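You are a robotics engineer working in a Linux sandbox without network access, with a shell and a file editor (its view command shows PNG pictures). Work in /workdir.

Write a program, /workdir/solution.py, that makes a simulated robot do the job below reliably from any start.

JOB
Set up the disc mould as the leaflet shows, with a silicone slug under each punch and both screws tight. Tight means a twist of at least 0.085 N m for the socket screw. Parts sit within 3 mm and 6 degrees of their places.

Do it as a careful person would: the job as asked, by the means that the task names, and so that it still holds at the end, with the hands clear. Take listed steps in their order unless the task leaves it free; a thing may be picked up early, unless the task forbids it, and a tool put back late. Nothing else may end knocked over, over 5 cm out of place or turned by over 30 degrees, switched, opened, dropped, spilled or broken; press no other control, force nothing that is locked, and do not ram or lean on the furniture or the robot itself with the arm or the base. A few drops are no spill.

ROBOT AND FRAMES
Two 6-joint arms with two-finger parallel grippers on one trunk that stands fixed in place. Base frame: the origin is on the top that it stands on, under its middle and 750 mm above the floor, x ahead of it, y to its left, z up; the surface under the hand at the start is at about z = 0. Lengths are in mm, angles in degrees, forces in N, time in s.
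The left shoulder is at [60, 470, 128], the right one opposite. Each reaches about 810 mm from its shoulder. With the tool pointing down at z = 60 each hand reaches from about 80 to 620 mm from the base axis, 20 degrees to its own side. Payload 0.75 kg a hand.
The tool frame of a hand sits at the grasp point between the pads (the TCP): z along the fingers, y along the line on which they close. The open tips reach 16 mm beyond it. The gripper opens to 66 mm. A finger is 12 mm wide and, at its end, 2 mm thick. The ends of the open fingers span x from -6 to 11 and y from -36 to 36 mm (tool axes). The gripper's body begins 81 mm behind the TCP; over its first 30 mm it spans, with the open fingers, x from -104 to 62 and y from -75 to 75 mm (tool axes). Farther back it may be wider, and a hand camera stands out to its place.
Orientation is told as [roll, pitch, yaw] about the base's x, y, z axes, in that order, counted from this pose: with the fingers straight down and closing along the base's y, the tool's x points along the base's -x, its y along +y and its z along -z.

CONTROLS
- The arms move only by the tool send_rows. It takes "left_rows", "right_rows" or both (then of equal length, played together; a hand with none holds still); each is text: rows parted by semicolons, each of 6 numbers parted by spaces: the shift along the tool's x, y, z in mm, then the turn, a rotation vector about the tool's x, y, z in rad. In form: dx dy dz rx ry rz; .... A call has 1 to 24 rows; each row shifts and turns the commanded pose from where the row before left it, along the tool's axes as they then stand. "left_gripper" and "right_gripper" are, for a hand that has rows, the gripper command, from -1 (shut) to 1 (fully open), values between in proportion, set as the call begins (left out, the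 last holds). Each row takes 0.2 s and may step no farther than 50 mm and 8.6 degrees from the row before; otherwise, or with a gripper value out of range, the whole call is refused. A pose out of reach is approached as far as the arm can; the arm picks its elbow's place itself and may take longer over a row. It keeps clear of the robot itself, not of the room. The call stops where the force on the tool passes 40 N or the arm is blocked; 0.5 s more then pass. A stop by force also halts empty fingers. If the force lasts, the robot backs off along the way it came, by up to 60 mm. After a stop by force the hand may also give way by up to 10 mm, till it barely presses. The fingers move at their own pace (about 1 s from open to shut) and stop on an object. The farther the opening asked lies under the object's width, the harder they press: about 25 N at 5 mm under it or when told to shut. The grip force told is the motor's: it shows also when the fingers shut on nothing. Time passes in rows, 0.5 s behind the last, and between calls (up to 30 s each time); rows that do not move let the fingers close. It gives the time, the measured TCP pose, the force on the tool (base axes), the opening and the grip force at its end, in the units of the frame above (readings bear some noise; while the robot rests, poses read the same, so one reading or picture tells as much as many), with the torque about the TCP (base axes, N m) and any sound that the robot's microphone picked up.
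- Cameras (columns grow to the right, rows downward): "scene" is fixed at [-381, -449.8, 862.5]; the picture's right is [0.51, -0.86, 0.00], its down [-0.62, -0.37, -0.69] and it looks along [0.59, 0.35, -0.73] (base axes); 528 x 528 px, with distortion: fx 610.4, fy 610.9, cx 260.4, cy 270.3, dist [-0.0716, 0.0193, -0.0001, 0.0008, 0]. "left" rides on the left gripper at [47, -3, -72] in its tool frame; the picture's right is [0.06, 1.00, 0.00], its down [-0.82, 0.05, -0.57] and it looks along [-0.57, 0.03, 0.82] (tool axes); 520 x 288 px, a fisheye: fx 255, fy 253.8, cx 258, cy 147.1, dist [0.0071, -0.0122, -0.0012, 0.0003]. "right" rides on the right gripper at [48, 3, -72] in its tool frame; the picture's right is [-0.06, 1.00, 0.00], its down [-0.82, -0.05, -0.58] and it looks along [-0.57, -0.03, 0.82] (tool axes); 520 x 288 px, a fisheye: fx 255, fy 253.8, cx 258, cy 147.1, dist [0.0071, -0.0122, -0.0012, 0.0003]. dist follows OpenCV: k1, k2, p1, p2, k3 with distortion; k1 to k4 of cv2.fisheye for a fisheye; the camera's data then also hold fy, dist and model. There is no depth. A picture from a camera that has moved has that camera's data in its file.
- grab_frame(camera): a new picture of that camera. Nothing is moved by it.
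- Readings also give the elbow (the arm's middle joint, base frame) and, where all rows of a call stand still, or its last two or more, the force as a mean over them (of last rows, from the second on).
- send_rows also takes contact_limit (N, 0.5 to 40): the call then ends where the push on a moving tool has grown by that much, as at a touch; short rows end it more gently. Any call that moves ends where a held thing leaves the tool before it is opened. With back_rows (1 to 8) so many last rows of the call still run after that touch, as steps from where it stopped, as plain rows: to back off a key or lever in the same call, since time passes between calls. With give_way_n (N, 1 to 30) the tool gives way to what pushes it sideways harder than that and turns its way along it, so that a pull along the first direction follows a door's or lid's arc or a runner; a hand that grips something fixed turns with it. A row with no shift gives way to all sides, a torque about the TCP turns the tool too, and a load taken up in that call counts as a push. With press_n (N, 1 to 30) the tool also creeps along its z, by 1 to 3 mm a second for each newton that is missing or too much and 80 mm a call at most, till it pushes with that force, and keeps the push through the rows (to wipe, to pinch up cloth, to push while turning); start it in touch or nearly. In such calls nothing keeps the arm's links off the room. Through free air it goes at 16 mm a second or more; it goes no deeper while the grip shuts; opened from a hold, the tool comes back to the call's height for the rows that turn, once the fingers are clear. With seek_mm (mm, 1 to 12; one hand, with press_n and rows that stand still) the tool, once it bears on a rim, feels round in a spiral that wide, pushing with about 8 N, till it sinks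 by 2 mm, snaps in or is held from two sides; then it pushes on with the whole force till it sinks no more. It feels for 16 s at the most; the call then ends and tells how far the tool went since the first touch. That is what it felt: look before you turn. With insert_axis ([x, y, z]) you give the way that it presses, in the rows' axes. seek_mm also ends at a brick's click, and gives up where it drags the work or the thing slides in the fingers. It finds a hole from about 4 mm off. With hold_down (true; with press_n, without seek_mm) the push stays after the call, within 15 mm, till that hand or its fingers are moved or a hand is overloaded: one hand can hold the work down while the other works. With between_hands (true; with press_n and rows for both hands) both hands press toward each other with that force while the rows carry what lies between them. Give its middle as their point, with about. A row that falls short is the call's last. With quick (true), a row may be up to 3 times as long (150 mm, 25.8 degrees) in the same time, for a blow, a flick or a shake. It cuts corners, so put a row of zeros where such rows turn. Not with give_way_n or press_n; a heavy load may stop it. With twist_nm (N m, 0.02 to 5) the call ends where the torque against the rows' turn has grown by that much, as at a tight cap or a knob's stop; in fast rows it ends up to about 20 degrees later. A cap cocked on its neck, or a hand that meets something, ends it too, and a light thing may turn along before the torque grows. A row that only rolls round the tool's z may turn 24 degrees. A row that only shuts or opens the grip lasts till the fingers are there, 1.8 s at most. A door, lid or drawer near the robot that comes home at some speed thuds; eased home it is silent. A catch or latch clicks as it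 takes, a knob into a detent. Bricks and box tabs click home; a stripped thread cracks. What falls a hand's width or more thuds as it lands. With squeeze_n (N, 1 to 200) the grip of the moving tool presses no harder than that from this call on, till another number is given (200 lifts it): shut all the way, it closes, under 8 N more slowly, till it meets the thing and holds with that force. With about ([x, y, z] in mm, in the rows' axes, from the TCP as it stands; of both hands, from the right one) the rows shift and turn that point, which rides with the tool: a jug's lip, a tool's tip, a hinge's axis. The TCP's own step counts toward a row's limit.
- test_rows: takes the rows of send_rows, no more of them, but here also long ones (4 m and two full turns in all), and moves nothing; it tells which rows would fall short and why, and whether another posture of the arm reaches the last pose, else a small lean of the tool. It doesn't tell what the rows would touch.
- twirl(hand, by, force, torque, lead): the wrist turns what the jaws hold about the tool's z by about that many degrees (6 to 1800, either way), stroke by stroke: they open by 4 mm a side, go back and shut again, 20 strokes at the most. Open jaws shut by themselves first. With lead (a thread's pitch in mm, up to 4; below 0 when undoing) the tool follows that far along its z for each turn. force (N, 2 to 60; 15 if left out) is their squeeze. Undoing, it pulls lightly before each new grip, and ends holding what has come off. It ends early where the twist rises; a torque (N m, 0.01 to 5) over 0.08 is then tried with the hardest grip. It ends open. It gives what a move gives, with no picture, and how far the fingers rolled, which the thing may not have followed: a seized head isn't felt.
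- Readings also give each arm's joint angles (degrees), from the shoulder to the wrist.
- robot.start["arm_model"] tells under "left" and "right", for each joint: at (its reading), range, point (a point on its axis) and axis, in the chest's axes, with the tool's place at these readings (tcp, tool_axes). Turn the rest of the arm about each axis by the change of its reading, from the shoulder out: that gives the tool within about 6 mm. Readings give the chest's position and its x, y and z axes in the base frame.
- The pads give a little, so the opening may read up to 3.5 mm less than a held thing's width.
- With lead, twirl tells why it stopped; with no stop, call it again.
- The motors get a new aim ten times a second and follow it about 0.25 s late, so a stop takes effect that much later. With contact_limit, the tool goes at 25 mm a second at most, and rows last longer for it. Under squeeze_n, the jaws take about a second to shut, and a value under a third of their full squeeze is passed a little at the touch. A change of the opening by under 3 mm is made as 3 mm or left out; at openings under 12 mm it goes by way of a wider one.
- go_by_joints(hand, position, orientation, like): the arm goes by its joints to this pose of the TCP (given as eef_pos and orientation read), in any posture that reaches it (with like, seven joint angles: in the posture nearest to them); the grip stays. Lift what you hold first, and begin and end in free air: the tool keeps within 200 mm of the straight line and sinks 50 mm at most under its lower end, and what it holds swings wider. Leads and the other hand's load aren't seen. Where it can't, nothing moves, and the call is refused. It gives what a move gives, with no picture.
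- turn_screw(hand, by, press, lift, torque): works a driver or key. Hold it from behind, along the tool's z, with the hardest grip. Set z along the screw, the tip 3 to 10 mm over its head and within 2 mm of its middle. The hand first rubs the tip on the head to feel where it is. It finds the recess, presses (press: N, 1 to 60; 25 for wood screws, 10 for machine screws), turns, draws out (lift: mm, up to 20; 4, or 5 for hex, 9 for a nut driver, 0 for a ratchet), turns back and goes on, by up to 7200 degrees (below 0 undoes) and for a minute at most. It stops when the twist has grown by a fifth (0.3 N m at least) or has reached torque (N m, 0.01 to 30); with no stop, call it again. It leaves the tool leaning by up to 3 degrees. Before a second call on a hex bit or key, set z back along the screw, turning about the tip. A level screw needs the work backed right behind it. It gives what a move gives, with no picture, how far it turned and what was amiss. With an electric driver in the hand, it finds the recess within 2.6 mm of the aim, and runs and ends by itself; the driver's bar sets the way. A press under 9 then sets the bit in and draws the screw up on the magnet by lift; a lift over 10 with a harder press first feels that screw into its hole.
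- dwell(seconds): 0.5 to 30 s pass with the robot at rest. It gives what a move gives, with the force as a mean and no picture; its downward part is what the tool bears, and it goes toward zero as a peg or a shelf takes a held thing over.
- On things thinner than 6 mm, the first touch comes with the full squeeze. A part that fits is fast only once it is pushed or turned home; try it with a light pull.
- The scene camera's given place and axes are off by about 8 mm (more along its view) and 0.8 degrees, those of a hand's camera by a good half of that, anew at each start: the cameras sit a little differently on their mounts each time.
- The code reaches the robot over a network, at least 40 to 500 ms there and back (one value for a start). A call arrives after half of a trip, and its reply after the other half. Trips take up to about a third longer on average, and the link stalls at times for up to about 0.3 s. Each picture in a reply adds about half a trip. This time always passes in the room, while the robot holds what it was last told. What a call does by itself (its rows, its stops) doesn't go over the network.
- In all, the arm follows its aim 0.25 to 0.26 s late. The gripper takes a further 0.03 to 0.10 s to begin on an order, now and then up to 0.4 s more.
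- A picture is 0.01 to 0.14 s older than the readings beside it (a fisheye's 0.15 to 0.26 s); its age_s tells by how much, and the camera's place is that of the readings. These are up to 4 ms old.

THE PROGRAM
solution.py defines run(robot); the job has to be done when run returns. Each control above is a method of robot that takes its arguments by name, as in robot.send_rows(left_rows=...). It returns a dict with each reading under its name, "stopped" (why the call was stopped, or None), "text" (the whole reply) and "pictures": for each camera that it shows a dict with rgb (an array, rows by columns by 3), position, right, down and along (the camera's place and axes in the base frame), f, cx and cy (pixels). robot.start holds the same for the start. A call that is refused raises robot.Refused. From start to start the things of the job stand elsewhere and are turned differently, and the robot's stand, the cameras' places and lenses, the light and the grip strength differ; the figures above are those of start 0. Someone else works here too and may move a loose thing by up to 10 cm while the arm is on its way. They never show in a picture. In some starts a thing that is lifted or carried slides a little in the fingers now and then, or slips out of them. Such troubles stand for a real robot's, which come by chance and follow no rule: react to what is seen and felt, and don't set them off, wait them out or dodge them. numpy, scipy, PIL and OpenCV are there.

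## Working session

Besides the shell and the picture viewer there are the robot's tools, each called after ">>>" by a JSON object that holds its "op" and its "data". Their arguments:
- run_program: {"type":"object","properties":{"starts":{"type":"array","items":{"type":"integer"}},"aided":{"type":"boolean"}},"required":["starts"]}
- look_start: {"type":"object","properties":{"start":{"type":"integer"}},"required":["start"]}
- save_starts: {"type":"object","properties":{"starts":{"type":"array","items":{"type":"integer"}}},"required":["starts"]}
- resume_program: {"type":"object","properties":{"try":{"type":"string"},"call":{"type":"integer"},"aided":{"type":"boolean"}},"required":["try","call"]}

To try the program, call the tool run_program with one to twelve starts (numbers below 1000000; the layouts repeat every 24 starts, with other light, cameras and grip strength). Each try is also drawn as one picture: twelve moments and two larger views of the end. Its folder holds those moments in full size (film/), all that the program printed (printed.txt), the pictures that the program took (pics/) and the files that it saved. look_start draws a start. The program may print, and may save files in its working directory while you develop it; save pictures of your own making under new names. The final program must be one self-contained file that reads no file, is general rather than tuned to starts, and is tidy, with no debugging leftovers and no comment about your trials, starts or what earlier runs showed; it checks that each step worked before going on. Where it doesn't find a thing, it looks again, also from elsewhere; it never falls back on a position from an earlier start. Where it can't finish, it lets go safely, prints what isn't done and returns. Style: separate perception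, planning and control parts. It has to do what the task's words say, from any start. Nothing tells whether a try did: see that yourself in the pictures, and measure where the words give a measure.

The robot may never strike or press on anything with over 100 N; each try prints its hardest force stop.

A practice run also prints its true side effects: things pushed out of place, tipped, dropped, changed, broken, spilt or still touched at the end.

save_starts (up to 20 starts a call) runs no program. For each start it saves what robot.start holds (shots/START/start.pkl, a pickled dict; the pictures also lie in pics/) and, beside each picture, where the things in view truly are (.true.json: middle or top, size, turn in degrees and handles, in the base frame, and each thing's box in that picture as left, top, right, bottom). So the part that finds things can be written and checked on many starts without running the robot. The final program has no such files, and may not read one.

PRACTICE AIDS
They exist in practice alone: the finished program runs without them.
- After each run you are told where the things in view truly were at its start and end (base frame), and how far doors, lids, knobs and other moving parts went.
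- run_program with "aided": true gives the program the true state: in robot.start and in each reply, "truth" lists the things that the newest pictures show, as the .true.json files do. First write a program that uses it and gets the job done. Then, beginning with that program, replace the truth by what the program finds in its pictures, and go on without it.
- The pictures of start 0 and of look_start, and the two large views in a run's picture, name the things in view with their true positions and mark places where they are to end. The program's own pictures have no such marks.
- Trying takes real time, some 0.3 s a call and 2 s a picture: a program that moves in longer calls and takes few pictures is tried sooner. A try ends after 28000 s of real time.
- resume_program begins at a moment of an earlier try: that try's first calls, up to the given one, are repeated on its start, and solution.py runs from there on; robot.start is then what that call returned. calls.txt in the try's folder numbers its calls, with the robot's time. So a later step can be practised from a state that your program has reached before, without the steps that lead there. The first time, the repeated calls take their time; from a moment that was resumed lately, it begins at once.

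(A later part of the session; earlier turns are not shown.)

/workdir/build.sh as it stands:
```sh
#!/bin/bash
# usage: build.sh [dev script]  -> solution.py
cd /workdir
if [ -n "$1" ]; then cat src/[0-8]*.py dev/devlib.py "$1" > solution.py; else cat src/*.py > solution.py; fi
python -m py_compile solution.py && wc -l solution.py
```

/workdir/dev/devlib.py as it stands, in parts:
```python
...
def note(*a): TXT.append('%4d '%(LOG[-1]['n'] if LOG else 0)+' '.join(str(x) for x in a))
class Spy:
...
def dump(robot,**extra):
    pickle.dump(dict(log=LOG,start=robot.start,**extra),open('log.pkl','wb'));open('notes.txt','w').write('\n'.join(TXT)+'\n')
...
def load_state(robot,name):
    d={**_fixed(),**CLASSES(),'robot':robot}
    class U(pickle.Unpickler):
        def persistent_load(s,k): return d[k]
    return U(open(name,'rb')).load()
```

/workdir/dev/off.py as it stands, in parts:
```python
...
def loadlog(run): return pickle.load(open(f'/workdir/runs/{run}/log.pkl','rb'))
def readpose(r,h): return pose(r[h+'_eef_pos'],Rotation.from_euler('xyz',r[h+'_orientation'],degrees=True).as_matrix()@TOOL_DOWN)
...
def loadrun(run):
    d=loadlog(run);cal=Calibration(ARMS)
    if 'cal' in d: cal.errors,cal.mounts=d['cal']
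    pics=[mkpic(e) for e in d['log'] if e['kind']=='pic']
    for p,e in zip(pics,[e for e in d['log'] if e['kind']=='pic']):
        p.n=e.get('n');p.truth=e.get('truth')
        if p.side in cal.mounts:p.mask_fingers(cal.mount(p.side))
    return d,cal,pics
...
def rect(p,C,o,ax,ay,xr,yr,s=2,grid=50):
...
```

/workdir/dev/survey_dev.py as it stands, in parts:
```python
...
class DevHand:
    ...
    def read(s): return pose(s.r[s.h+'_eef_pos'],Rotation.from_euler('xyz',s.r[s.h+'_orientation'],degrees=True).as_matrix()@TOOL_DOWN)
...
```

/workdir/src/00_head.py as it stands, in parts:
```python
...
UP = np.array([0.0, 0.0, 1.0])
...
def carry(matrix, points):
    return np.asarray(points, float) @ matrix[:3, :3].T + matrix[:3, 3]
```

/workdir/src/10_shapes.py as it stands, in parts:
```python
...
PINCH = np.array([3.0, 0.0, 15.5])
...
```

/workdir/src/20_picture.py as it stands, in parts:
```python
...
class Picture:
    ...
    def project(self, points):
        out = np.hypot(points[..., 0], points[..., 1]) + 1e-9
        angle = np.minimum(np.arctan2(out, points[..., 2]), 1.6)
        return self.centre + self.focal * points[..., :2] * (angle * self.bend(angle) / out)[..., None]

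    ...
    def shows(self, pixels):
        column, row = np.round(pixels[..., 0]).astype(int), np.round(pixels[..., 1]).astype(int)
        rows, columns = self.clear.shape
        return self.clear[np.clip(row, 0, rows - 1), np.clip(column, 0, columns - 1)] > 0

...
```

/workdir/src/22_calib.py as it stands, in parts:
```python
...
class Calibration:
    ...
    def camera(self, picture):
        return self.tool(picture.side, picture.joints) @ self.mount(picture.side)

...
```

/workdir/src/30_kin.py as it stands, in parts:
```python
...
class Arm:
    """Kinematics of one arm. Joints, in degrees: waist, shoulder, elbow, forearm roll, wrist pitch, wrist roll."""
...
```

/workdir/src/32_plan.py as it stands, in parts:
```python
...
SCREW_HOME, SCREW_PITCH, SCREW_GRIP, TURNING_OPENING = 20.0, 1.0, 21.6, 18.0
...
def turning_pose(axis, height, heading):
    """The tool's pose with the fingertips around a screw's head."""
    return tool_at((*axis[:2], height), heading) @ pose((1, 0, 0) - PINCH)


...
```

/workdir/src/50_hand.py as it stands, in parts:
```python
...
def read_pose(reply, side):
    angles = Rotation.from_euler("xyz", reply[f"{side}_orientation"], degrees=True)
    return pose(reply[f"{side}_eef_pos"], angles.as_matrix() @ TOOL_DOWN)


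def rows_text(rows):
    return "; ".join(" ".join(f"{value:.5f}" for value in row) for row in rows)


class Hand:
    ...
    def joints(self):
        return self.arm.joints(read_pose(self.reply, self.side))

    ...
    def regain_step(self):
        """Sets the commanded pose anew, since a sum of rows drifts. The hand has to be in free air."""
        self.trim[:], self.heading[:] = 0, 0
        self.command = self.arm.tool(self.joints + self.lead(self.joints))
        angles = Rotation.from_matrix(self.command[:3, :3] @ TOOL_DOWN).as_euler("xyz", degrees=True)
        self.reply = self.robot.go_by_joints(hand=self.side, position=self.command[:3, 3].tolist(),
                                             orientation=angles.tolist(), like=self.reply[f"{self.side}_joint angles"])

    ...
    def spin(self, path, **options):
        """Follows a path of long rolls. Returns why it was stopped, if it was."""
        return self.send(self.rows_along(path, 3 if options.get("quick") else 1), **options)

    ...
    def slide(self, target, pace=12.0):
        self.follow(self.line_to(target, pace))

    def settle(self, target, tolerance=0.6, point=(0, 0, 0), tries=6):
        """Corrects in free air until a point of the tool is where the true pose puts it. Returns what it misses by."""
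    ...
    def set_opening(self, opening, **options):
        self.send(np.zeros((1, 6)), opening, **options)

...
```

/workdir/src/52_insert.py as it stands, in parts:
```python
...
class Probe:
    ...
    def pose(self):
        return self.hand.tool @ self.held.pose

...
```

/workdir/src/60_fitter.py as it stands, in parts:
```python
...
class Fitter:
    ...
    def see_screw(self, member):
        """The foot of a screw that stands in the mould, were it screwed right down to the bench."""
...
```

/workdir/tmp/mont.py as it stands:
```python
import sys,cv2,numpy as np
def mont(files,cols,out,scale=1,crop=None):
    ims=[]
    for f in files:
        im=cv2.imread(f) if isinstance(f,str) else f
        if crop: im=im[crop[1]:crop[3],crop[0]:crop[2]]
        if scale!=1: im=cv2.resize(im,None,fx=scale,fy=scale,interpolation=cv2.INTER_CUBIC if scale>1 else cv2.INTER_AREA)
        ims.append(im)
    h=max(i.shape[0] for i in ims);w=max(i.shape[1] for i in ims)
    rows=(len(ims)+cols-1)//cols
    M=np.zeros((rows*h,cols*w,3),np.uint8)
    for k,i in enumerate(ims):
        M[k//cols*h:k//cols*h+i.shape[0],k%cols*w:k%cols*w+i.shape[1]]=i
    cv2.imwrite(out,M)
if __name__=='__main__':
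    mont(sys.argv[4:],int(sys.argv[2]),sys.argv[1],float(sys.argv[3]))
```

```bash
cd /workdir && python - <<'E'
import json,glob,pickle
for f in sorted(glob.glob('/workdir/runs/*/log.pkl')):
    try:d=pickle.load(open(f,'rb'))
    except Exception: continue
    if not isinstance(d,dict) or 'log' not in d: continue
    k=[(e.get('n'),t) for e in d['log'] if e['kind']=='pic' for t in (e.get('truth') or []) if 'key' in t['name']]
    if k: print(f.split('/')[3],len(k),k[0])
E
cat > tmp/k1.py <<'E'
exec(open('/workdir/dev/off.py').read())
ims=[]
for s,c,yaw in ((5,(9,-170),-103),(7,(39,-262),-80)):
    d,cal,pics=loadrun('023_start%d'%s)
    o=[]
    for p in pics:
        C=cal.camera(p);q=carry(inv(C),[[*c,19]])
        if p.side=='right' and p.shows(p.project(q))[0]: o.append((norm(q),p.n,p,C))
    o.sort(key=lambda x:x[0]);print([(round(a),b) for a,b,*_ in o[:6]])
    for _,_,p,C in o[:2]:
        a=np.radians(yaw);ims.append(rect(p,C,(*c,19),(np.cos(a),np.sin(a),0),(-np.sin(a),np.cos(a),0),(-70,70),(-45,45),5,10))
cv2.imwrite('tmp/v.png',np.vstack([np.hstack(ims[:2]),np.hstack(ims[2:])]))
E
python tmp/k1.py
```

```text
004_start0 2 (None, {'name': 'key rest', 'centre': [30.0, -193.0, 8.0], 'size': [64.0, 50.0, 16.0], 'yaw': -83.0, 'tilt': 0, 'foot_top_z': [0.0, 16.0]})
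006_start0 1 (None, {'name': 'hex key', 'centre': [28.0, -173.0, 19.0], 'size': [95.0, 36.0, 5.0], 'yaw': -83.0, 'tilt': 0, 'foot_top_z': [16.0, 21.0], 'handles': [[12.0, -165.0, 19.0]]})
007_start0 1 (23, {'name': 'hex key', 'centre': [28.0, -173.0, 19.0], 'size': [95.0, 36.0, 5.0], 'yaw': -83.0, 'tilt': 0, 'foot_top_z': [16.0, 21.0], 'handles': [[12.0, -165.0, 19.0]]})
009_start0 1 (23, {'name': 'hex key', 'centre': [28.0, -173.0, 19.0], 'size': [95.0, 36.0, 5.0], 'yaw': -83.0, 'tilt': 0, 'foot_top_z': [16.0, 21.0], 'handles': [[12.0, -165.0, 19.0]]})
010_start0 1 (23, {'name': 'hex key', 'centre': [28.0, -173.0, 19.0], 'size': [95.0, 36.0, 5.0], 'yaw': -83.0, 'tilt': 0, 'foot_top_z': [16.0, 21.0], 'handles': [[12.0, -165.0, 19.0]]})
023_start1 2 (42, {'name': 'hex key', 'centre': [-3.0, -196.0, 19.0], 'size': [95.0, 36.0, 5.0], 'yaw': -110.0, 'tilt': 0, 'foot_top_z': [16.0, 21.0], 'handles': [[-14.0, -182.0, 19.0]]})
023_start4 1 (63, {'name': 'key rest', 'centre': [13.0, -220.0, 8.0], 'size': [64.0, 50.0, 16.0], 'yaw': -61.0, 'tilt': 0, 'foot_top_z': [0.0, 16.0]})
023_start9 3 (63, {'name': 'hex key', 'centre': [20.0, -205.0, 19.0], 'size': [95.0, 36.0, 5.0], 'yaw': -108.0, 'tilt': 0, 'foot_top_z': [16.0, 21.0], 'handles': [[8.0, -191.0, 19.0]]})
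[(273, 810), (274, 63), (281, 823), (282, 808), (299, 587), (299, 630)]
[(121, 745), (145, 743), (149, 752), (154, 775), (170, 773), (173, 779)]
```

View /workdir/tmp/v.png

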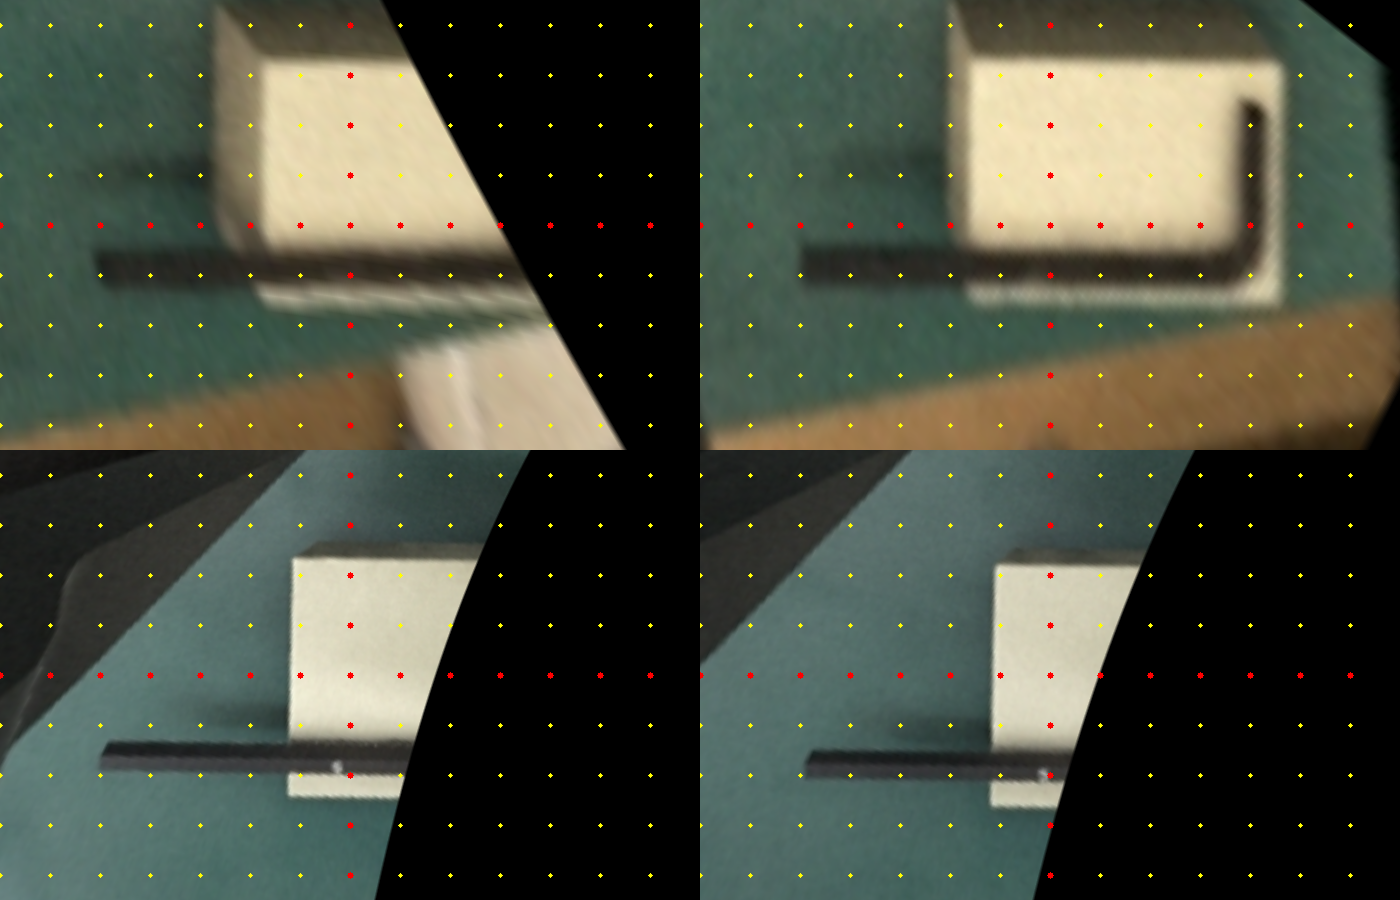

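```bash
cd /workdir && cat > tmp/m1.py <<'E'
exec(open('/workdir/dev/off.py').read())
for run in ['022_start0']+['023_start%d'%s for s in (4,5,7,11,12)]:
    d=loadlog(run);L=[e for e in d['log'] if e['kind']=='send_rows'];out={}
    for e in L:
        if not e['tag'].startswith('5'): continue
        h='left' if 'left_rows' in e['k'] else 'right';rows=np.array([r.split() for r in e['k'][h+'_rows'].split(';')],float)
        if abs(rows[:,5].sum())<0.1 or np.abs(rows[:,:3]).max()>4 or e['r']['stopped']: continue
        g=e['r'][h+'_finger_gap'];z=readpose(e['r'],h)[:3,2];m=float(np.dot(e['r'][h+'_moment'],z))
        kind='back' if g>14 else 'empty' if g<3 else 'quick' if e['k'].get('quick') else 'slow%d'%min(len(rows),2)
        out.setdefault((h,kind),[]).append(m)
    print(run)
    for k,v in sorted(out.items()): print('   ',k,len(v),'mean %.3f sd %.3f'%(np.mean(v),np.std(v)),np.array(v)[-12:] if k[1]!='back' else '')
E
python tmp/m1.py
```

```text
022_start0
    ('left', 'back') 10 mean 0.014 sd 0.020 
    ('left', 'slow1') 50 mean -0.088 sd 0.058 [-0.18 -0.07 -0.02 -0.03 -0.06 -0.07 -0.16 -0.15 -0.05 -0.09 -0.09 -0.16]
    ('left', 'slow2') 10 mean -0.009 sd 0.032 [ 0.05 -0.01 -0.01 -0.04 -0.06 -0.01 -0.04  0.04 -0.03  0.02]
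    ('right', 'back') 10 mean -0.011 sd 0.022 
    ('right', 'slow1') 26 mean -0.089 sd 0.070 [-0.08  0.01  0.03 -0.02 -0.13 -0.18 -0.12 -0.09 -0.04 -0.12 -0.15 -0.09]
    ('right', 'slow2') 12 mean -0.042 sd 0.042 [-0.02 -0.04 -0.01  0.01 -0.09 -0.04 -0.01 -0.04 -0.07  0.01 -0.06 -0.14]
023_start4
    ('left', 'slow2') 1 mean -0.068 sd 0.000 [-0.07]
023_start5
    ('left', 'slow2') 2 mean -0.087 sd 0.022 [-0.11 -0.06]
    ('right', 'slow2') 3 mean -0.106 sd 0.006 [-0.1  -0.11 -0.1 ]
023_start7
    ('right', 'back') 1 mean 0.075 sd 0.000 
    ('right', 'slow2') 4 mean -0.110 sd 0.050 [-0.16 -0.07 -0.05 -0.16]
023_start11
    ('left', 'slow2') 1 mean -0.103 sd 0.000 [-0.1]
    ('right', 'empty') 6 mean -0.021 sd 0.049 [ 0.05  0.   -0.07 -0.09  0.02 -0.03]
023_start12
    ('left', 'slow2') 1 mean -0.126 sd 0.000 [-0.13]
    ('right', 'slow2') 3 mean -0.125 sd 0.036 [-0.18 -0.09 -0.11]
```

```bash
cd /workdir && python - <<'E'
import pickle
d=pickle.load(open('/workdir/runs/023_start4/log.pkl','rb'))
for e in d['log']:
    if 512<=e['n']<=521: print(e['n'],e['kind'],{k:(v if len(str(v))<330 else str(v)[:130]) for k,v in e.get('k',{}).items()},e['r']['left_eef_pos'],e['r']['left_orientation'])
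E
sed -n '512,516p' runs/023_start4/calls.txt
```

```text
512 send_rows {'left_rows': '2.17110 -1.17107 -8.28007 0.00523 0.00008 0.01122; 0.01754 0.41708 -5.39654 0.00022 -0.00218 -0.00147; 0.00514 0.41646 -5.39619 0.00022 -0.00218 -0.00147'} [164.4, 43.2, 69.5] [1.7, -1.1, 43.3]
513 go_by_joints {'hand': 'left', 'position': [165.3247836873428, 39.402563887509544, 78.61750941105774], 'orientation': [0.3847486924893347, -0.35224135895120284, 43.316367758048926], 'like': [76.3, 22.3, 0.0, 90.0, -0.1, 69.7, 119.6]} [164.6, 41.7, 70.0] [1.4, -1.0, 43.3]
514 pic {} [164.6, 41.7, 70.0] [1.4, -1.0, 43.3]
515 send_rows {'left_rows': '0.22036 -0.11594 11.43217 -0.00635 -0.00542 -0.00412; -0.46488 -0.55481 4.94168 0.00185 -0.00324 0.00061; 0.11199 -0.22137 4.94296 0.00022 -0.00043 -0.00068'} [165.6, 39.8, 55.2] [1.2, -1.1, 43.2]
516 send_rows {'left_rows': '1.16487 0.67737 -10.15427 0.01474 0.01678 -0.00567'} [165.5, 40.2, 55.2] [1.0, -0.9, 43.7]
517 send_rows {'left_rows': '-0.98567 2.02554 0.01411 -0.01009 -0.00555 0.00883'} [164.4, 43.0, 55.5] [1.7, -1.2, 43.4]
518 send_rows {'left_rows': '1.15169 -4.62654 7.78862 0.00195 -0.00680 -0.00436'} [165.5, 41.6, 55.4] [1.2, -1.1, 43.3]
519 send_rows {'left_rows': '0.00000 0.00000 0.00000 0.00000 0.00000 0.00000', 'left_gripper': -1.0} [164.4, 41.3, 55.4] [1.2, -1.2, 43.5]
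520 send_rows {'left_rows': '-0.88842 1.22589 -0.00748 -0.01070 0.00197 0.13641; 0.01830 -0.26804 -0.00871 0.00001 0.00001 0.13512; 0.01830 -0.26805 -0.00905 0', 'twist_nm': 0.07} [164.6, 38.9, 55.6] [1.1, 1.0, -31.9]
521 send_rows {'left_rows': '0.00000 0.00000 0.00000 0.00000 0.00000 0.00000', 'left_gripper': -0.4545454545454546} [164.6, 38.9, 55.6] [1.2, 1.0, -31.4]
512 746.0 s send_rows
513 747.0 s go_by_joints
514 747.3 s grab_frame
515 748.9 s send_rows
516 749.9 s send_rows
```

```bash
cd /workdir && cat > dev/r2.py <<'E'
def run(robot):
    robot=Spy(robot);h='left';out=[]
    def send(rows,**k): return robot.send_rows(left_rows=rows_text(rows),about=[2,0,0],**k)
    def truth():
        r=robot.grab_frame(camera=h);return [(t['yaw'],t['foot_top_z'][0]) for t in r['truth'] if t['name']=='socket screw']
    roll=lambda r:Arm(h).joints(read_pose(r,h))[5]
    R=lambda deg,n=1:[[0,0,0,0,0,np.radians(deg)]]*n
    note(truth())
    for sq in (5,8,12,16,200,200):
        r=send(R(0),left_gripper=-1,squeeze_n=sq);r0=roll(r);g=r[h+'_gripper_force'];prof=[]
        for k in range(26):
            r=send(R(5));z=read_pose(r,h)[:3,2];prof.append((5*(k+1)-abs(roll(r)-r0),-np.dot(r[h+'_moment'],z),r[h+'_finger_gap']))
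        r=send(R(0),left_gripper=-.45,squeeze_n=200);send(R(-8.125,16));prof=np.array(prof)
        note('sq',sq,g,truth());note(' lag',prof[:,0].round(1));note(' mom',(100*prof[:,1]).round().astype(int));note(' gap',prof[:,2])
    for rep in range(3):
        send(R(0),left_gripper=-1);send(R(24,9),quick=True);send(R(0),left_gripper=-.45);send(R(-24,9),quick=True);note('quick',truth())
    r=send(R(0));r0=roll(r);prof=[]
    for k in range(12):
        r=send(R(5));z=read_pose(r,h)[:3,2];prof.append((5*(k+1)-abs(roll(r)-r0),-np.dot(r[h+'_moment'],z)))
    prof=np.array(prof);note('free lag',prof[:,0].round(1),(100*prof[:,1]).round().astype(int))
    dump(robot)
E
./build.sh dev/r2.py
```

```text
1872 solution.py
```

>>> {"op": "resume_program", "data": {"try": "023_start4", "call": 518, "aided": true}}

```text
start 4: the program ran to its end; ended at 1017 s after 209 calls; force stops 0; side effects: dm screw0 is still touched; picture: runs/024_start4/film.png
truly, at the start (base frame, mm): mould bolster middle [190.0, -39.0, 14.0], turned -77.0 degrees; cavity insert middle [-5.0, 119.0, 20.0], turned -94.0 degrees; silicone slug middle [154.0, -258.0, 6.0], turned -85.0 degrees; brass punch middle [95.0, -199.0, 14.0], turned -80.0 degrees; cavity insert middle [61.0, 94.0, 20.0], turned -80.0 degrees; silicone slug middle [94.0, -247.0, 6.0], turned -107.0 degrees; brass punch middle [108.0, -292.0, 14.0], turned -63.0 degrees; cavity insert middle [-5.0, 166.0, 20.0], turned -90.0 degrees; silicone slug middle [204.0, -313.0, 6.0], turned -122.0 degrees; brass punch middle [125.0, -354.0, 14.0], turned -83.0 degrees; retainer plate middle [136.0, 227.0, 6.0], turned -96.0 degrees; press plate middle [238.0, 187.0, 6.0], turned -110.0 degrees; guide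 pillar middle [301.0, -296.0, 44.0], turned -87.0 degrees; guide pillar middle [304.0, -345.0, 44.0], turned -87.0 degrees; stem thermometer middle [307.0, -403.0, 28.0], turned -87.0 degrees; socket screw middle [296.0, -206.0, 26.0], turned -87.0 degrees
truly, at the end (base frame, mm): mould bolster middle [237.0, 13.0, 14.0], turned -23.0 degrees; cavity insert middle [225.0, 17.0, 30.0], turned -79.0 degrees; silicone slug middle [154.0, -258.0, 6.0], turned -85.0 degrees; brass punch middle [95.0, -199.0, 14.0], turned -80.0 degrees; cavity insert middle [193.0, 32.0, 30.0], turned -87.0 degrees; silicone slug middle [94.0, -247.0, 6.0], turned -107.0 degrees; brass punch middle [108.0, -292.0, 14.0], turned -63.0 degrees; cavity insert middle [259.0, 3.0, 30.0], turned -17.0 degrees; silicone slug middle [204.0, -313.0, 6.0], turned -122.0 degrees; brass punch middle [125.0, -354.0, 14.0], turned -83.0 degrees; retainer plate middle [225.0, 17.0, 34.0], turned -24.0 degrees; press plate middle [238.0, 187.0, 6.0], turned -110.0 degrees; guide pillar middle [301.0, -296.0, 44.0], turned -87.0 degrees; guide pillar middle [304.0, -345.0, 44.0], turned -87.0 degrees; stem thermometer middle [307.0, -403.0, 28.0], turned -87.0 degrees; socket screw middle [158.0, 32.0, 34.0], turned -174.0 degrees
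```

```bash
cd /workdir; cat runs/024_start4/notes.txt
```

```text
   1 [(-41.0, 20.0)]
  31 sq 5 9.8 [(-56.0, 20.0)]
  31  lag [0.7 0.5 0.7 0.9 1.1 0.9 0.9 0.9 0.8 0.7 0.6 0.4 0.9 0.6 0.7 0.7 0.8 0.9 0.7 0.9 1.  0.7 0.4 1.3 1.1 0.9]
  31  mom [ 8  2  2  7  7  9  9 12  6  7  1  5  6  1  7  8  4  5  4  4  9  2  3 11  8 12]
  31  gap [9.  9.  9.  9.  9.3 9.3 9.3 9.3 9.3 9.3 9.3 9.  8.7 8.7 9.  9.  9.3 9.3 9.3 9.3 9.3 9.3 9.3 9.  8.7 8.7]
  61 sq 8 6.3 [(-45.0, 20.0)]
  61  lag [0.4 0.5 0.6 0.7 1.  1.3 1.5 1.2 1.5 1.6 1.6 1.8 1.5 1.6 1.8 1.7 2.  1.7 1.6 1.7 1.4 1.9 1.6 1.8 1.9 2. ]
  61  mom [ -8 -15 -12 -11   1   1   4   2   9  10   6   7   8   5   3   3   7   5   9  11   2   4   4   1   1  -1]
  61  gap [13.5 11.7  9.   9.   9.3  9.3  9.3  9.6  9.3  9.   9.   8.7  8.1  8.1  7.2  6.3  6.   5.1  4.5  4.2  0.   0.   0.   0.   0.   0. ]
  91 sq 12 14.1 [(-53.0, 20.0)]
  91  lag [-0.2  0.2  0.2  0.4  0.2  0.2  0.2  0.1  0.3  0.2  0.2  0.4  0.3  0.3  0.1  0.4  0.6  0.4  0.5  0.5  0.5  0.5  0.8  0.5  0.7  0.7]
  91  mom [ 0  2  3  1  2  0 -2  1  2 -1  3  3  3  4  4  2  6  3  4  4  5  0 -4  4  5  1]
  91  gap [0. 0. 0. 0. 0. 0. 0. 0. 0. 0. 0. 0. 0. 0. 0. 0. 0. 0. 0. 0. 0. 0. 0. 0. 0. 0.]
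 121 sq 16 0.0 [(-53.0, 20.0)]
 121  lag [0.5 0.6 0.5 0.2 0.3 0.6 0.3 0.3 0.3 1.  0.6 0.7 0.7 0.6 0.4 0.4 0.6 0.5 0.7 0.7 0.7 0.6 0.8 0.6 0.7 0.8]
 121  mom [ 2  3 -1  1  2  4  7  1  0 -1  0 -1  5  1  2 -3  2  2  5  8  7  2  7  3  4  0]
 121  gap [0. 0. 0. 0. 0. 0. 0. 0. 0. 0. 0. 0. 0. 0. 0. 0. 0. 0. 0. 0. 0. 0. 0. 0. 0. 0.]
 151 sq 200 17.7 [(-53.0, 20.0)]
 151  lag [ 0.2  0.  -0.   0.2 -0.   0.5  0.3  0.1  0.2  0.4  0.5  0.5  0.3  0.7  0.3  0.5  0.4  0.3  0.6  0.5  0.6  0.5  0.6  0.7  0.6  0.8]
 151  mom [-3  1  1  5 -1  2 -2  3  1  2  4  2 -1  3  6 -1  1 -1  3  3  4  7  2  2  4  4]
 151  gap [0. 0. 0. 0. 0. 0. 0. 0. 0. 0. 0. 0. 0. 0. 0. 0. 0. 0. 0. 0. 0. 0. 0. 0. 0. 0.]
 181 sq 200 18.2 [(-56.0, 20.0)]
 181  lag [0.3 0.3 0.4 0.3 0.  0.4 0.4 0.2 0.1 0.2 0.3 0.5 0.3 0.3 0.4 0.5 0.5 0.4 0.5 0.2 0.4 0.4 0.3 0.4 0.4 0.3]
 181  mom [ 6  0  5  3  4 -2  4  5  2 -1  2 -2  0  1 -3  5  4  5 -3 -1  2  6  2  2  0  2]
 181  gap [0. 0. 0. 0. 0. 0. 0. 0. 0. 0. 0. 0. 0. 0. 0. 0. 0. 0. 0. 0. 0. 0. 0. 0. 0. 0.]
 186 quick [(-4.0, 20.0)]
 191 quick [(83.0, 20.0)]
 196 quick [(160.0, 20.0)]
 209 free lag [0.5 0.5 0.4 0.6 0.8 0.7 0.5 0.8 0.5 0.8 1.  0.8] [-4  0 -8  0 -2 -4  0 -2 -8 -1 -1 -3]
```

```bash
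cd /workdir
cat > dev/r2.py <<'E'
def run(robot):
    robot=Spy(robot);F=load_state(robot,'/workdir/runs/023_start4/state5.pkl');h='left';hand=F.hands[h];F.at_work=hand
    hand.reply=robot.send_rows(left_rows='0 0 -12 0 0 0;0 0 -12 0 0 0');hand.command=read_pose(hand.reply,h);hand.regain_step()
    m=F.bench.members[-1];m.pose[2,3]=20;first,last=43.3,-196.7;axis=carry(F.bench.mould.pose,m.place);out=[]
    def relook():
        hand.slide(turning_pose(axis,20+SCREW_GRIP+15,first),8);hand.regain_step();return F.see_screw(m)
    for tag,grip,dz,dx in (('a',0,0,0),('b',0,0,0),('free',18,0,0),('x+2',0,0,2),('high',0,1.5,0)):
        foot=relook()
        tools=[turning_pose(foot,foot[2]+20+SCREW_GRIP+dz,hd)@pose((-dx,0,0)) for hd in np.arange(first,first-181,-5)]
        path=np.array([F.calibration.joints(h,t) for t in tools])
        hand.slide(tools[0],5);hand.settle(tools[0],1.0,PINCH,3);hand.set_opening(grip);prof=[]
        for q,t in zip(path[1:],tools[1:]):
            hand.spin([q]);r=hand.reply;z=read_pose(r,h)[:3,2]
            prof.append(((hand.arm.joints(hand.command)-hand.joints)[5]*hand.heading[5],-np.dot(r[h+'_moment'],z),hand.opening,*carry(inv(hand.tool),foot+UP*41.6),*hand.force))
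        prof=np.array(prof);out.append(prof)
        note(tag,prof[:,3:].mean(0),prof[:,3:].std(0));note(' lag',*(10*prof[:,0]).round().astype(int));note(' mom',*(100*prof[:,1]).round().astype(int));note(' gap',*(10*prof[:,2]).round().astype(int))
        hand.set_opening(18);hand.spin(path[::-3][1:],quick=True)
    relook();dump(robot,prof=out)
E
./build.sh dev/r2.py
```

```text
1869 solution.py
```

>>> {"op": "resume_program", "data": {"try": "023_start4", "call": 518, "aided": true}}

```text
start 4: the program ran to its end; ended at 998 s after 230 calls; force stops 0; side effects: none; picture: runs/025_start4/film.png
truly, at the start (base frame, mm): mould bolster middle [190.0, -39.0, 14.0], turned -77.0 degrees; cavity insert middle [-5.0, 119.0, 20.0], turned -94.0 degrees; silicone slug middle [154.0, -258.0, 6.0], turned -85.0 degrees; brass punch middle [95.0, -199.0, 14.0], turned -80.0 degrees; cavity insert middle [61.0, 94.0, 20.0], turned -80.0 degrees; silicone slug middle [94.0, -247.0, 6.0], turned -107.0 degrees; brass punch middle [108.0, -292.0, 14.0], turned -63.0 degrees; cavity insert middle [-5.0, 166.0, 20.0], turned -90.0 degrees; silicone slug middle [204.0, -313.0, 6.0], turned -122.0 degrees; brass punch middle [125.0, -354.0, 14.0], turned -83.0 degrees; retainer plate middle [136.0, 227.0, 6.0], turned -96.0 degrees; press plate middle [238.0, 187.0, 6.0], turned -110.0 degrees; guide pillar middle [301.0, -296.0, 44.0], turned -87.0 degrees; guide pillar middle [304.0, -345.0, 44.0], turned -87.0 degrees; stem thermometer middle [307.0, -403.0, 28.0], turned -87.0 degrees; socket screw middle [296.0, -206.0, 26.0], turned -87.0 degrees
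truly, at the end (base frame, mm): mould bolster middle [190.0, -39.0, 14.0], turned -77.0 degrees; cavity insert middle [188.0, -27.0, 30.0], turned -129.0 degrees; silicone slug middle [154.0, -258.0, 6.0], turned -85.0 degrees; brass punch middle [95.0, -199.0, 14.0], turned -80.0 degrees; cavity insert middle [179.0, 8.0, 30.0], turned -133.0 degrees; silicone slug middle [94.0, -247.0, 6.0], turned -107.0 degrees; brass punch middle [108.0, -292.0, 14.0], turned -63.0 degrees; cavity insert middle [196.0, -62.0, 30.0], turned -68.0 degrees; silicone slug middle [204.0, -313.0, 6.0], turned -122.0 degrees; brass punch middle [125.0, -354.0, 14.0], turned -83.0 degrees; retainer plate middle [188.0, -26.0, 34.0], turned -77.0 degrees; press plate middle [238.0, 187.0, 6.0], turned -110.0 degrees; guide pillar middle [301.0, -296.0, 44.0], turned -87.0 degrees; guide pillar middle [304.0, -345.0, 44.0], turned -87.0 degrees; stem thermometer middle [307.0, -403.0, 28.0], turned -87.0 degrees; socket screw middle [159.0, 36.0, 33.0], turned -72.0 degrees
```

```bash
cd /workdir; grep -v group runs/025_start4/notes.txt
```

```text
   5   screw 0.91 0.47 [ 0.42  0.2  -0.08] 20.0 [([20.0, 46.0], 0, -41.0)]
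  45 a [ 2.25  0.38 15.76  0.33 -2.43  1.7 ] [0.51 0.2  0.11 1.57 6.52 4.77]
  45  lag 5 6 8 11 12 8 9 11 7 8 6 3 5 9 8 8 8 11 12 10 4 4 6 5 3 6 6 7 5 9 7 6 11 3 3 1
  45  mom 1 7 6 15 13 10 13 15 8 8 6 0 8 9 10 10 16 10 8 15 10 9 4 5 2 9 6 7 6 4 11 9 8 -1 6 1
  45  gap 87 87 84 87 87 90 90 90 90 90 90 90 87 84 84 87 87 87 90 90 90 90 90 90 87 84 84 84 84 87 90 90 90 90 90 90
  50   screw 0.88 0.47 [0.42 0.15 0.07] 20.0 [([20.0, 46.0], 0, -64.0)]
  90 b [ 2.31  0.16 16.07 -0.53  1.47  4.8 ] [0.39 0.3  0.11 1.46 5.59 4.08]
  90  lag 8 5 6 7 9 6 9 11 9 8 7 6 5 8 5 10 8 11 12 9 9 6 6 8 4 4 7 6 11 10 10 15 9 13 8 9
  90  mom 7 4 5 11 14 7 12 12 6 6 3 3 5 11 1 9 10 16 11 9 15 5 11 7 2 1 12 8 13 10 13 17 12 14 8 5
  90  gap 87 87 84 84 84 87 90 90 90 90 90 90 87 87 84 84 84 87 87 90 90 90 90 90 90 87 84 84 84 87 87 90 90 90 90 90
  95   screw 0.87 0.47 [0.46 0.17 0.06] 20.0 [([20.0, 46.0], 0, -68.0)]
 135 free [ 2.72 -0.27 15.83 -0.16  0.4   4.4 ] [0.63 0.71 0.16 1.2  4.7  3.19]
 135  lag 4 2 7 4 5 7 8 6 3 3 2 3 2 5 5 5 5 4 6 4 2 2 7 7 -2 3 6 2 7 4 5 11 6 5 4 4
 135  mom 3 -2 5 -5 -1 6 3 -3 3 8 1 1 -3 5 5 -1 4 6 2 4 8 3 9 10 -1 6 11 5 5 -1 6 13 7 -1 11 3
 135  gap 180 180 180 180 180 180 180 180 183 177 180 180 183 177 180 180 177 177 177 177 177 177 180 180 177 180 177 180 180 177 174 171 183 180 180 180
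 140   screw 0.87 0.47 [0.41 0.14 0.08] 20.0 [([20.0, 46.0], 0, -67.0)]
 179 x+2 [ 4.56 -0.   15.86 -1.06  2.38  2.4 ] [0.56 0.49 0.09 1.71 7.99 3.65]
 179  lag 2 3 4 1 8 9 8 8 5 7 5 5 3 8 7 5 6 4 6 7 10 6 3 4 3 4 5 7 6 4 6 8 6 5 7 5
 179  mom 6 4 3 4 12 8 8 13 10 9 4 9 1 3 3 8 8 8 11 12 14 6 4 5 1 3 12 11 8 5 9 14 11 9 9 12
 179  gap 90 87 84 84 84 87 87 90 90 90 90 90 90 87 84 84 84 84 87 90 90 90 90 90 90 87 84 84 84 84 87 90 90 90 90 90
 184   screw 0.88 0.47 [0.4  0.22 0.08] 20.0 [([20.0, 46.0], 0, -70.0)]
 225 high [ 2.5   0.05 16.98 -0.45 -0.2   1.05] [0.63 0.39 0.2  2.2  9.48 2.17]
 225  lag 2 5 2 5 9 6 7 9 9 8 4 7 6 7 8 5 7 6 6 5 12 8 8 4 6 3 4 4 6 5 10 9 8 12 6 9
 225  mom 1 6 11 -2 11 11 7 12 15 13 6 6 4 7 5 7 3 9 10 6 13 4 10 -1 4 1 9 3 13 12 14 9 9 14 8 9
 225  gap 90 87 87 84 84 84 87 90 90 90 90 90 90 87 87 84 84 84 87 87 90 90 90 90 90 87 87 84 84 84 87 87 90 90 90 90
 230   screw 0.88 0.47 [0.36 0.16 0.02] 20.0 [([20.0, 46.0], 0, -72.0)]
```

```bash
cd /workdir && ls -la && wc -l src/*.py dev/*.py && cat build.sh
```

```text
total 144
drwxr-xr-x 10 agent agent  4096 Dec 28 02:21 .
drwxr-xr-x 22 root  root   4096 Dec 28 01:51 ..
drwxr-xr-x  2 agent agent  4096 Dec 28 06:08 __pycache__
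-rwxr-xr-x  1 agent agent   234 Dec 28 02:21 build.sh
drwxr-xr-x  2 agent agent  4096 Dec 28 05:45 dev
drwxr-xr-x  2 agent agent  4096 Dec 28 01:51 pics
drwxr-xr-x 47 agent agent  4096 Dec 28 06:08 runs
drwxr-xr-x 26 agent agent  4096 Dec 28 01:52 shots
-rw-r--r--  1 agent agent 91883 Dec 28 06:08 solution.py
drwxr-xr-x  2 agent agent  4096 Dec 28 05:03 src
drwxr-xr-x  3 agent agent  4096 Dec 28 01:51 start0
drwxr-xr-x  2 agent agent  4096 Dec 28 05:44 tmp
    80 src/00_head.py
   242 src/10_shapes.py
   150 src/20_picture.py
   113 src/22_calib.py
   132 src/24_find.py
   211 src/26_bench.py
    81 src/30_kin.py
   241 src/32_plan.py
   150 src/50_hand.py
    86 src/52_insert.py
   308 src/60_fitter.py
    14 src/70_job.py
    34 dev/base0.py
    40 dev/base1.py
    31 dev/base2.py
    48 dev/bol.py
    18 dev/common.py
    27 dev/cover.py
    23 dev/cstat.py
    43 dev/devlib.py
    38 dev/e1.py
    16 dev/e10.py
    36 dev/e11.py
    20 dev/e2.py
    29 dev/e3.py
    62 dev/e4.py
    63 dev/e4lib.py
    18 dev/e5.py
    20 dev/e6.py
    18 dev/e7.py
    29 dev/e8.py
    25 dev/e9.py
    55 dev/fing.py
    23 dev/kin.py
    21 dev/lagview.py
    44 dev/meas.py
    50 dev/off.py
     9 dev/r1.py
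    18 dev/r2.py
    37 dev/survey_dev.py
    25 dev/t1.py
    28 dev/t2.py
    33 dev/util.py
    67 dev/vis0.py
  2856 total
#!/bin/bash
# usage: build.sh [dev script]  -> solution.py
cd /workdir
if [ -n "$1" ]; then cat src/[0-8]*.py dev/devlib.py "$1" > solution.py; else cat src/*.py > solution.py; fi
python -m py_compile solution.py && wc -l solution.py
```

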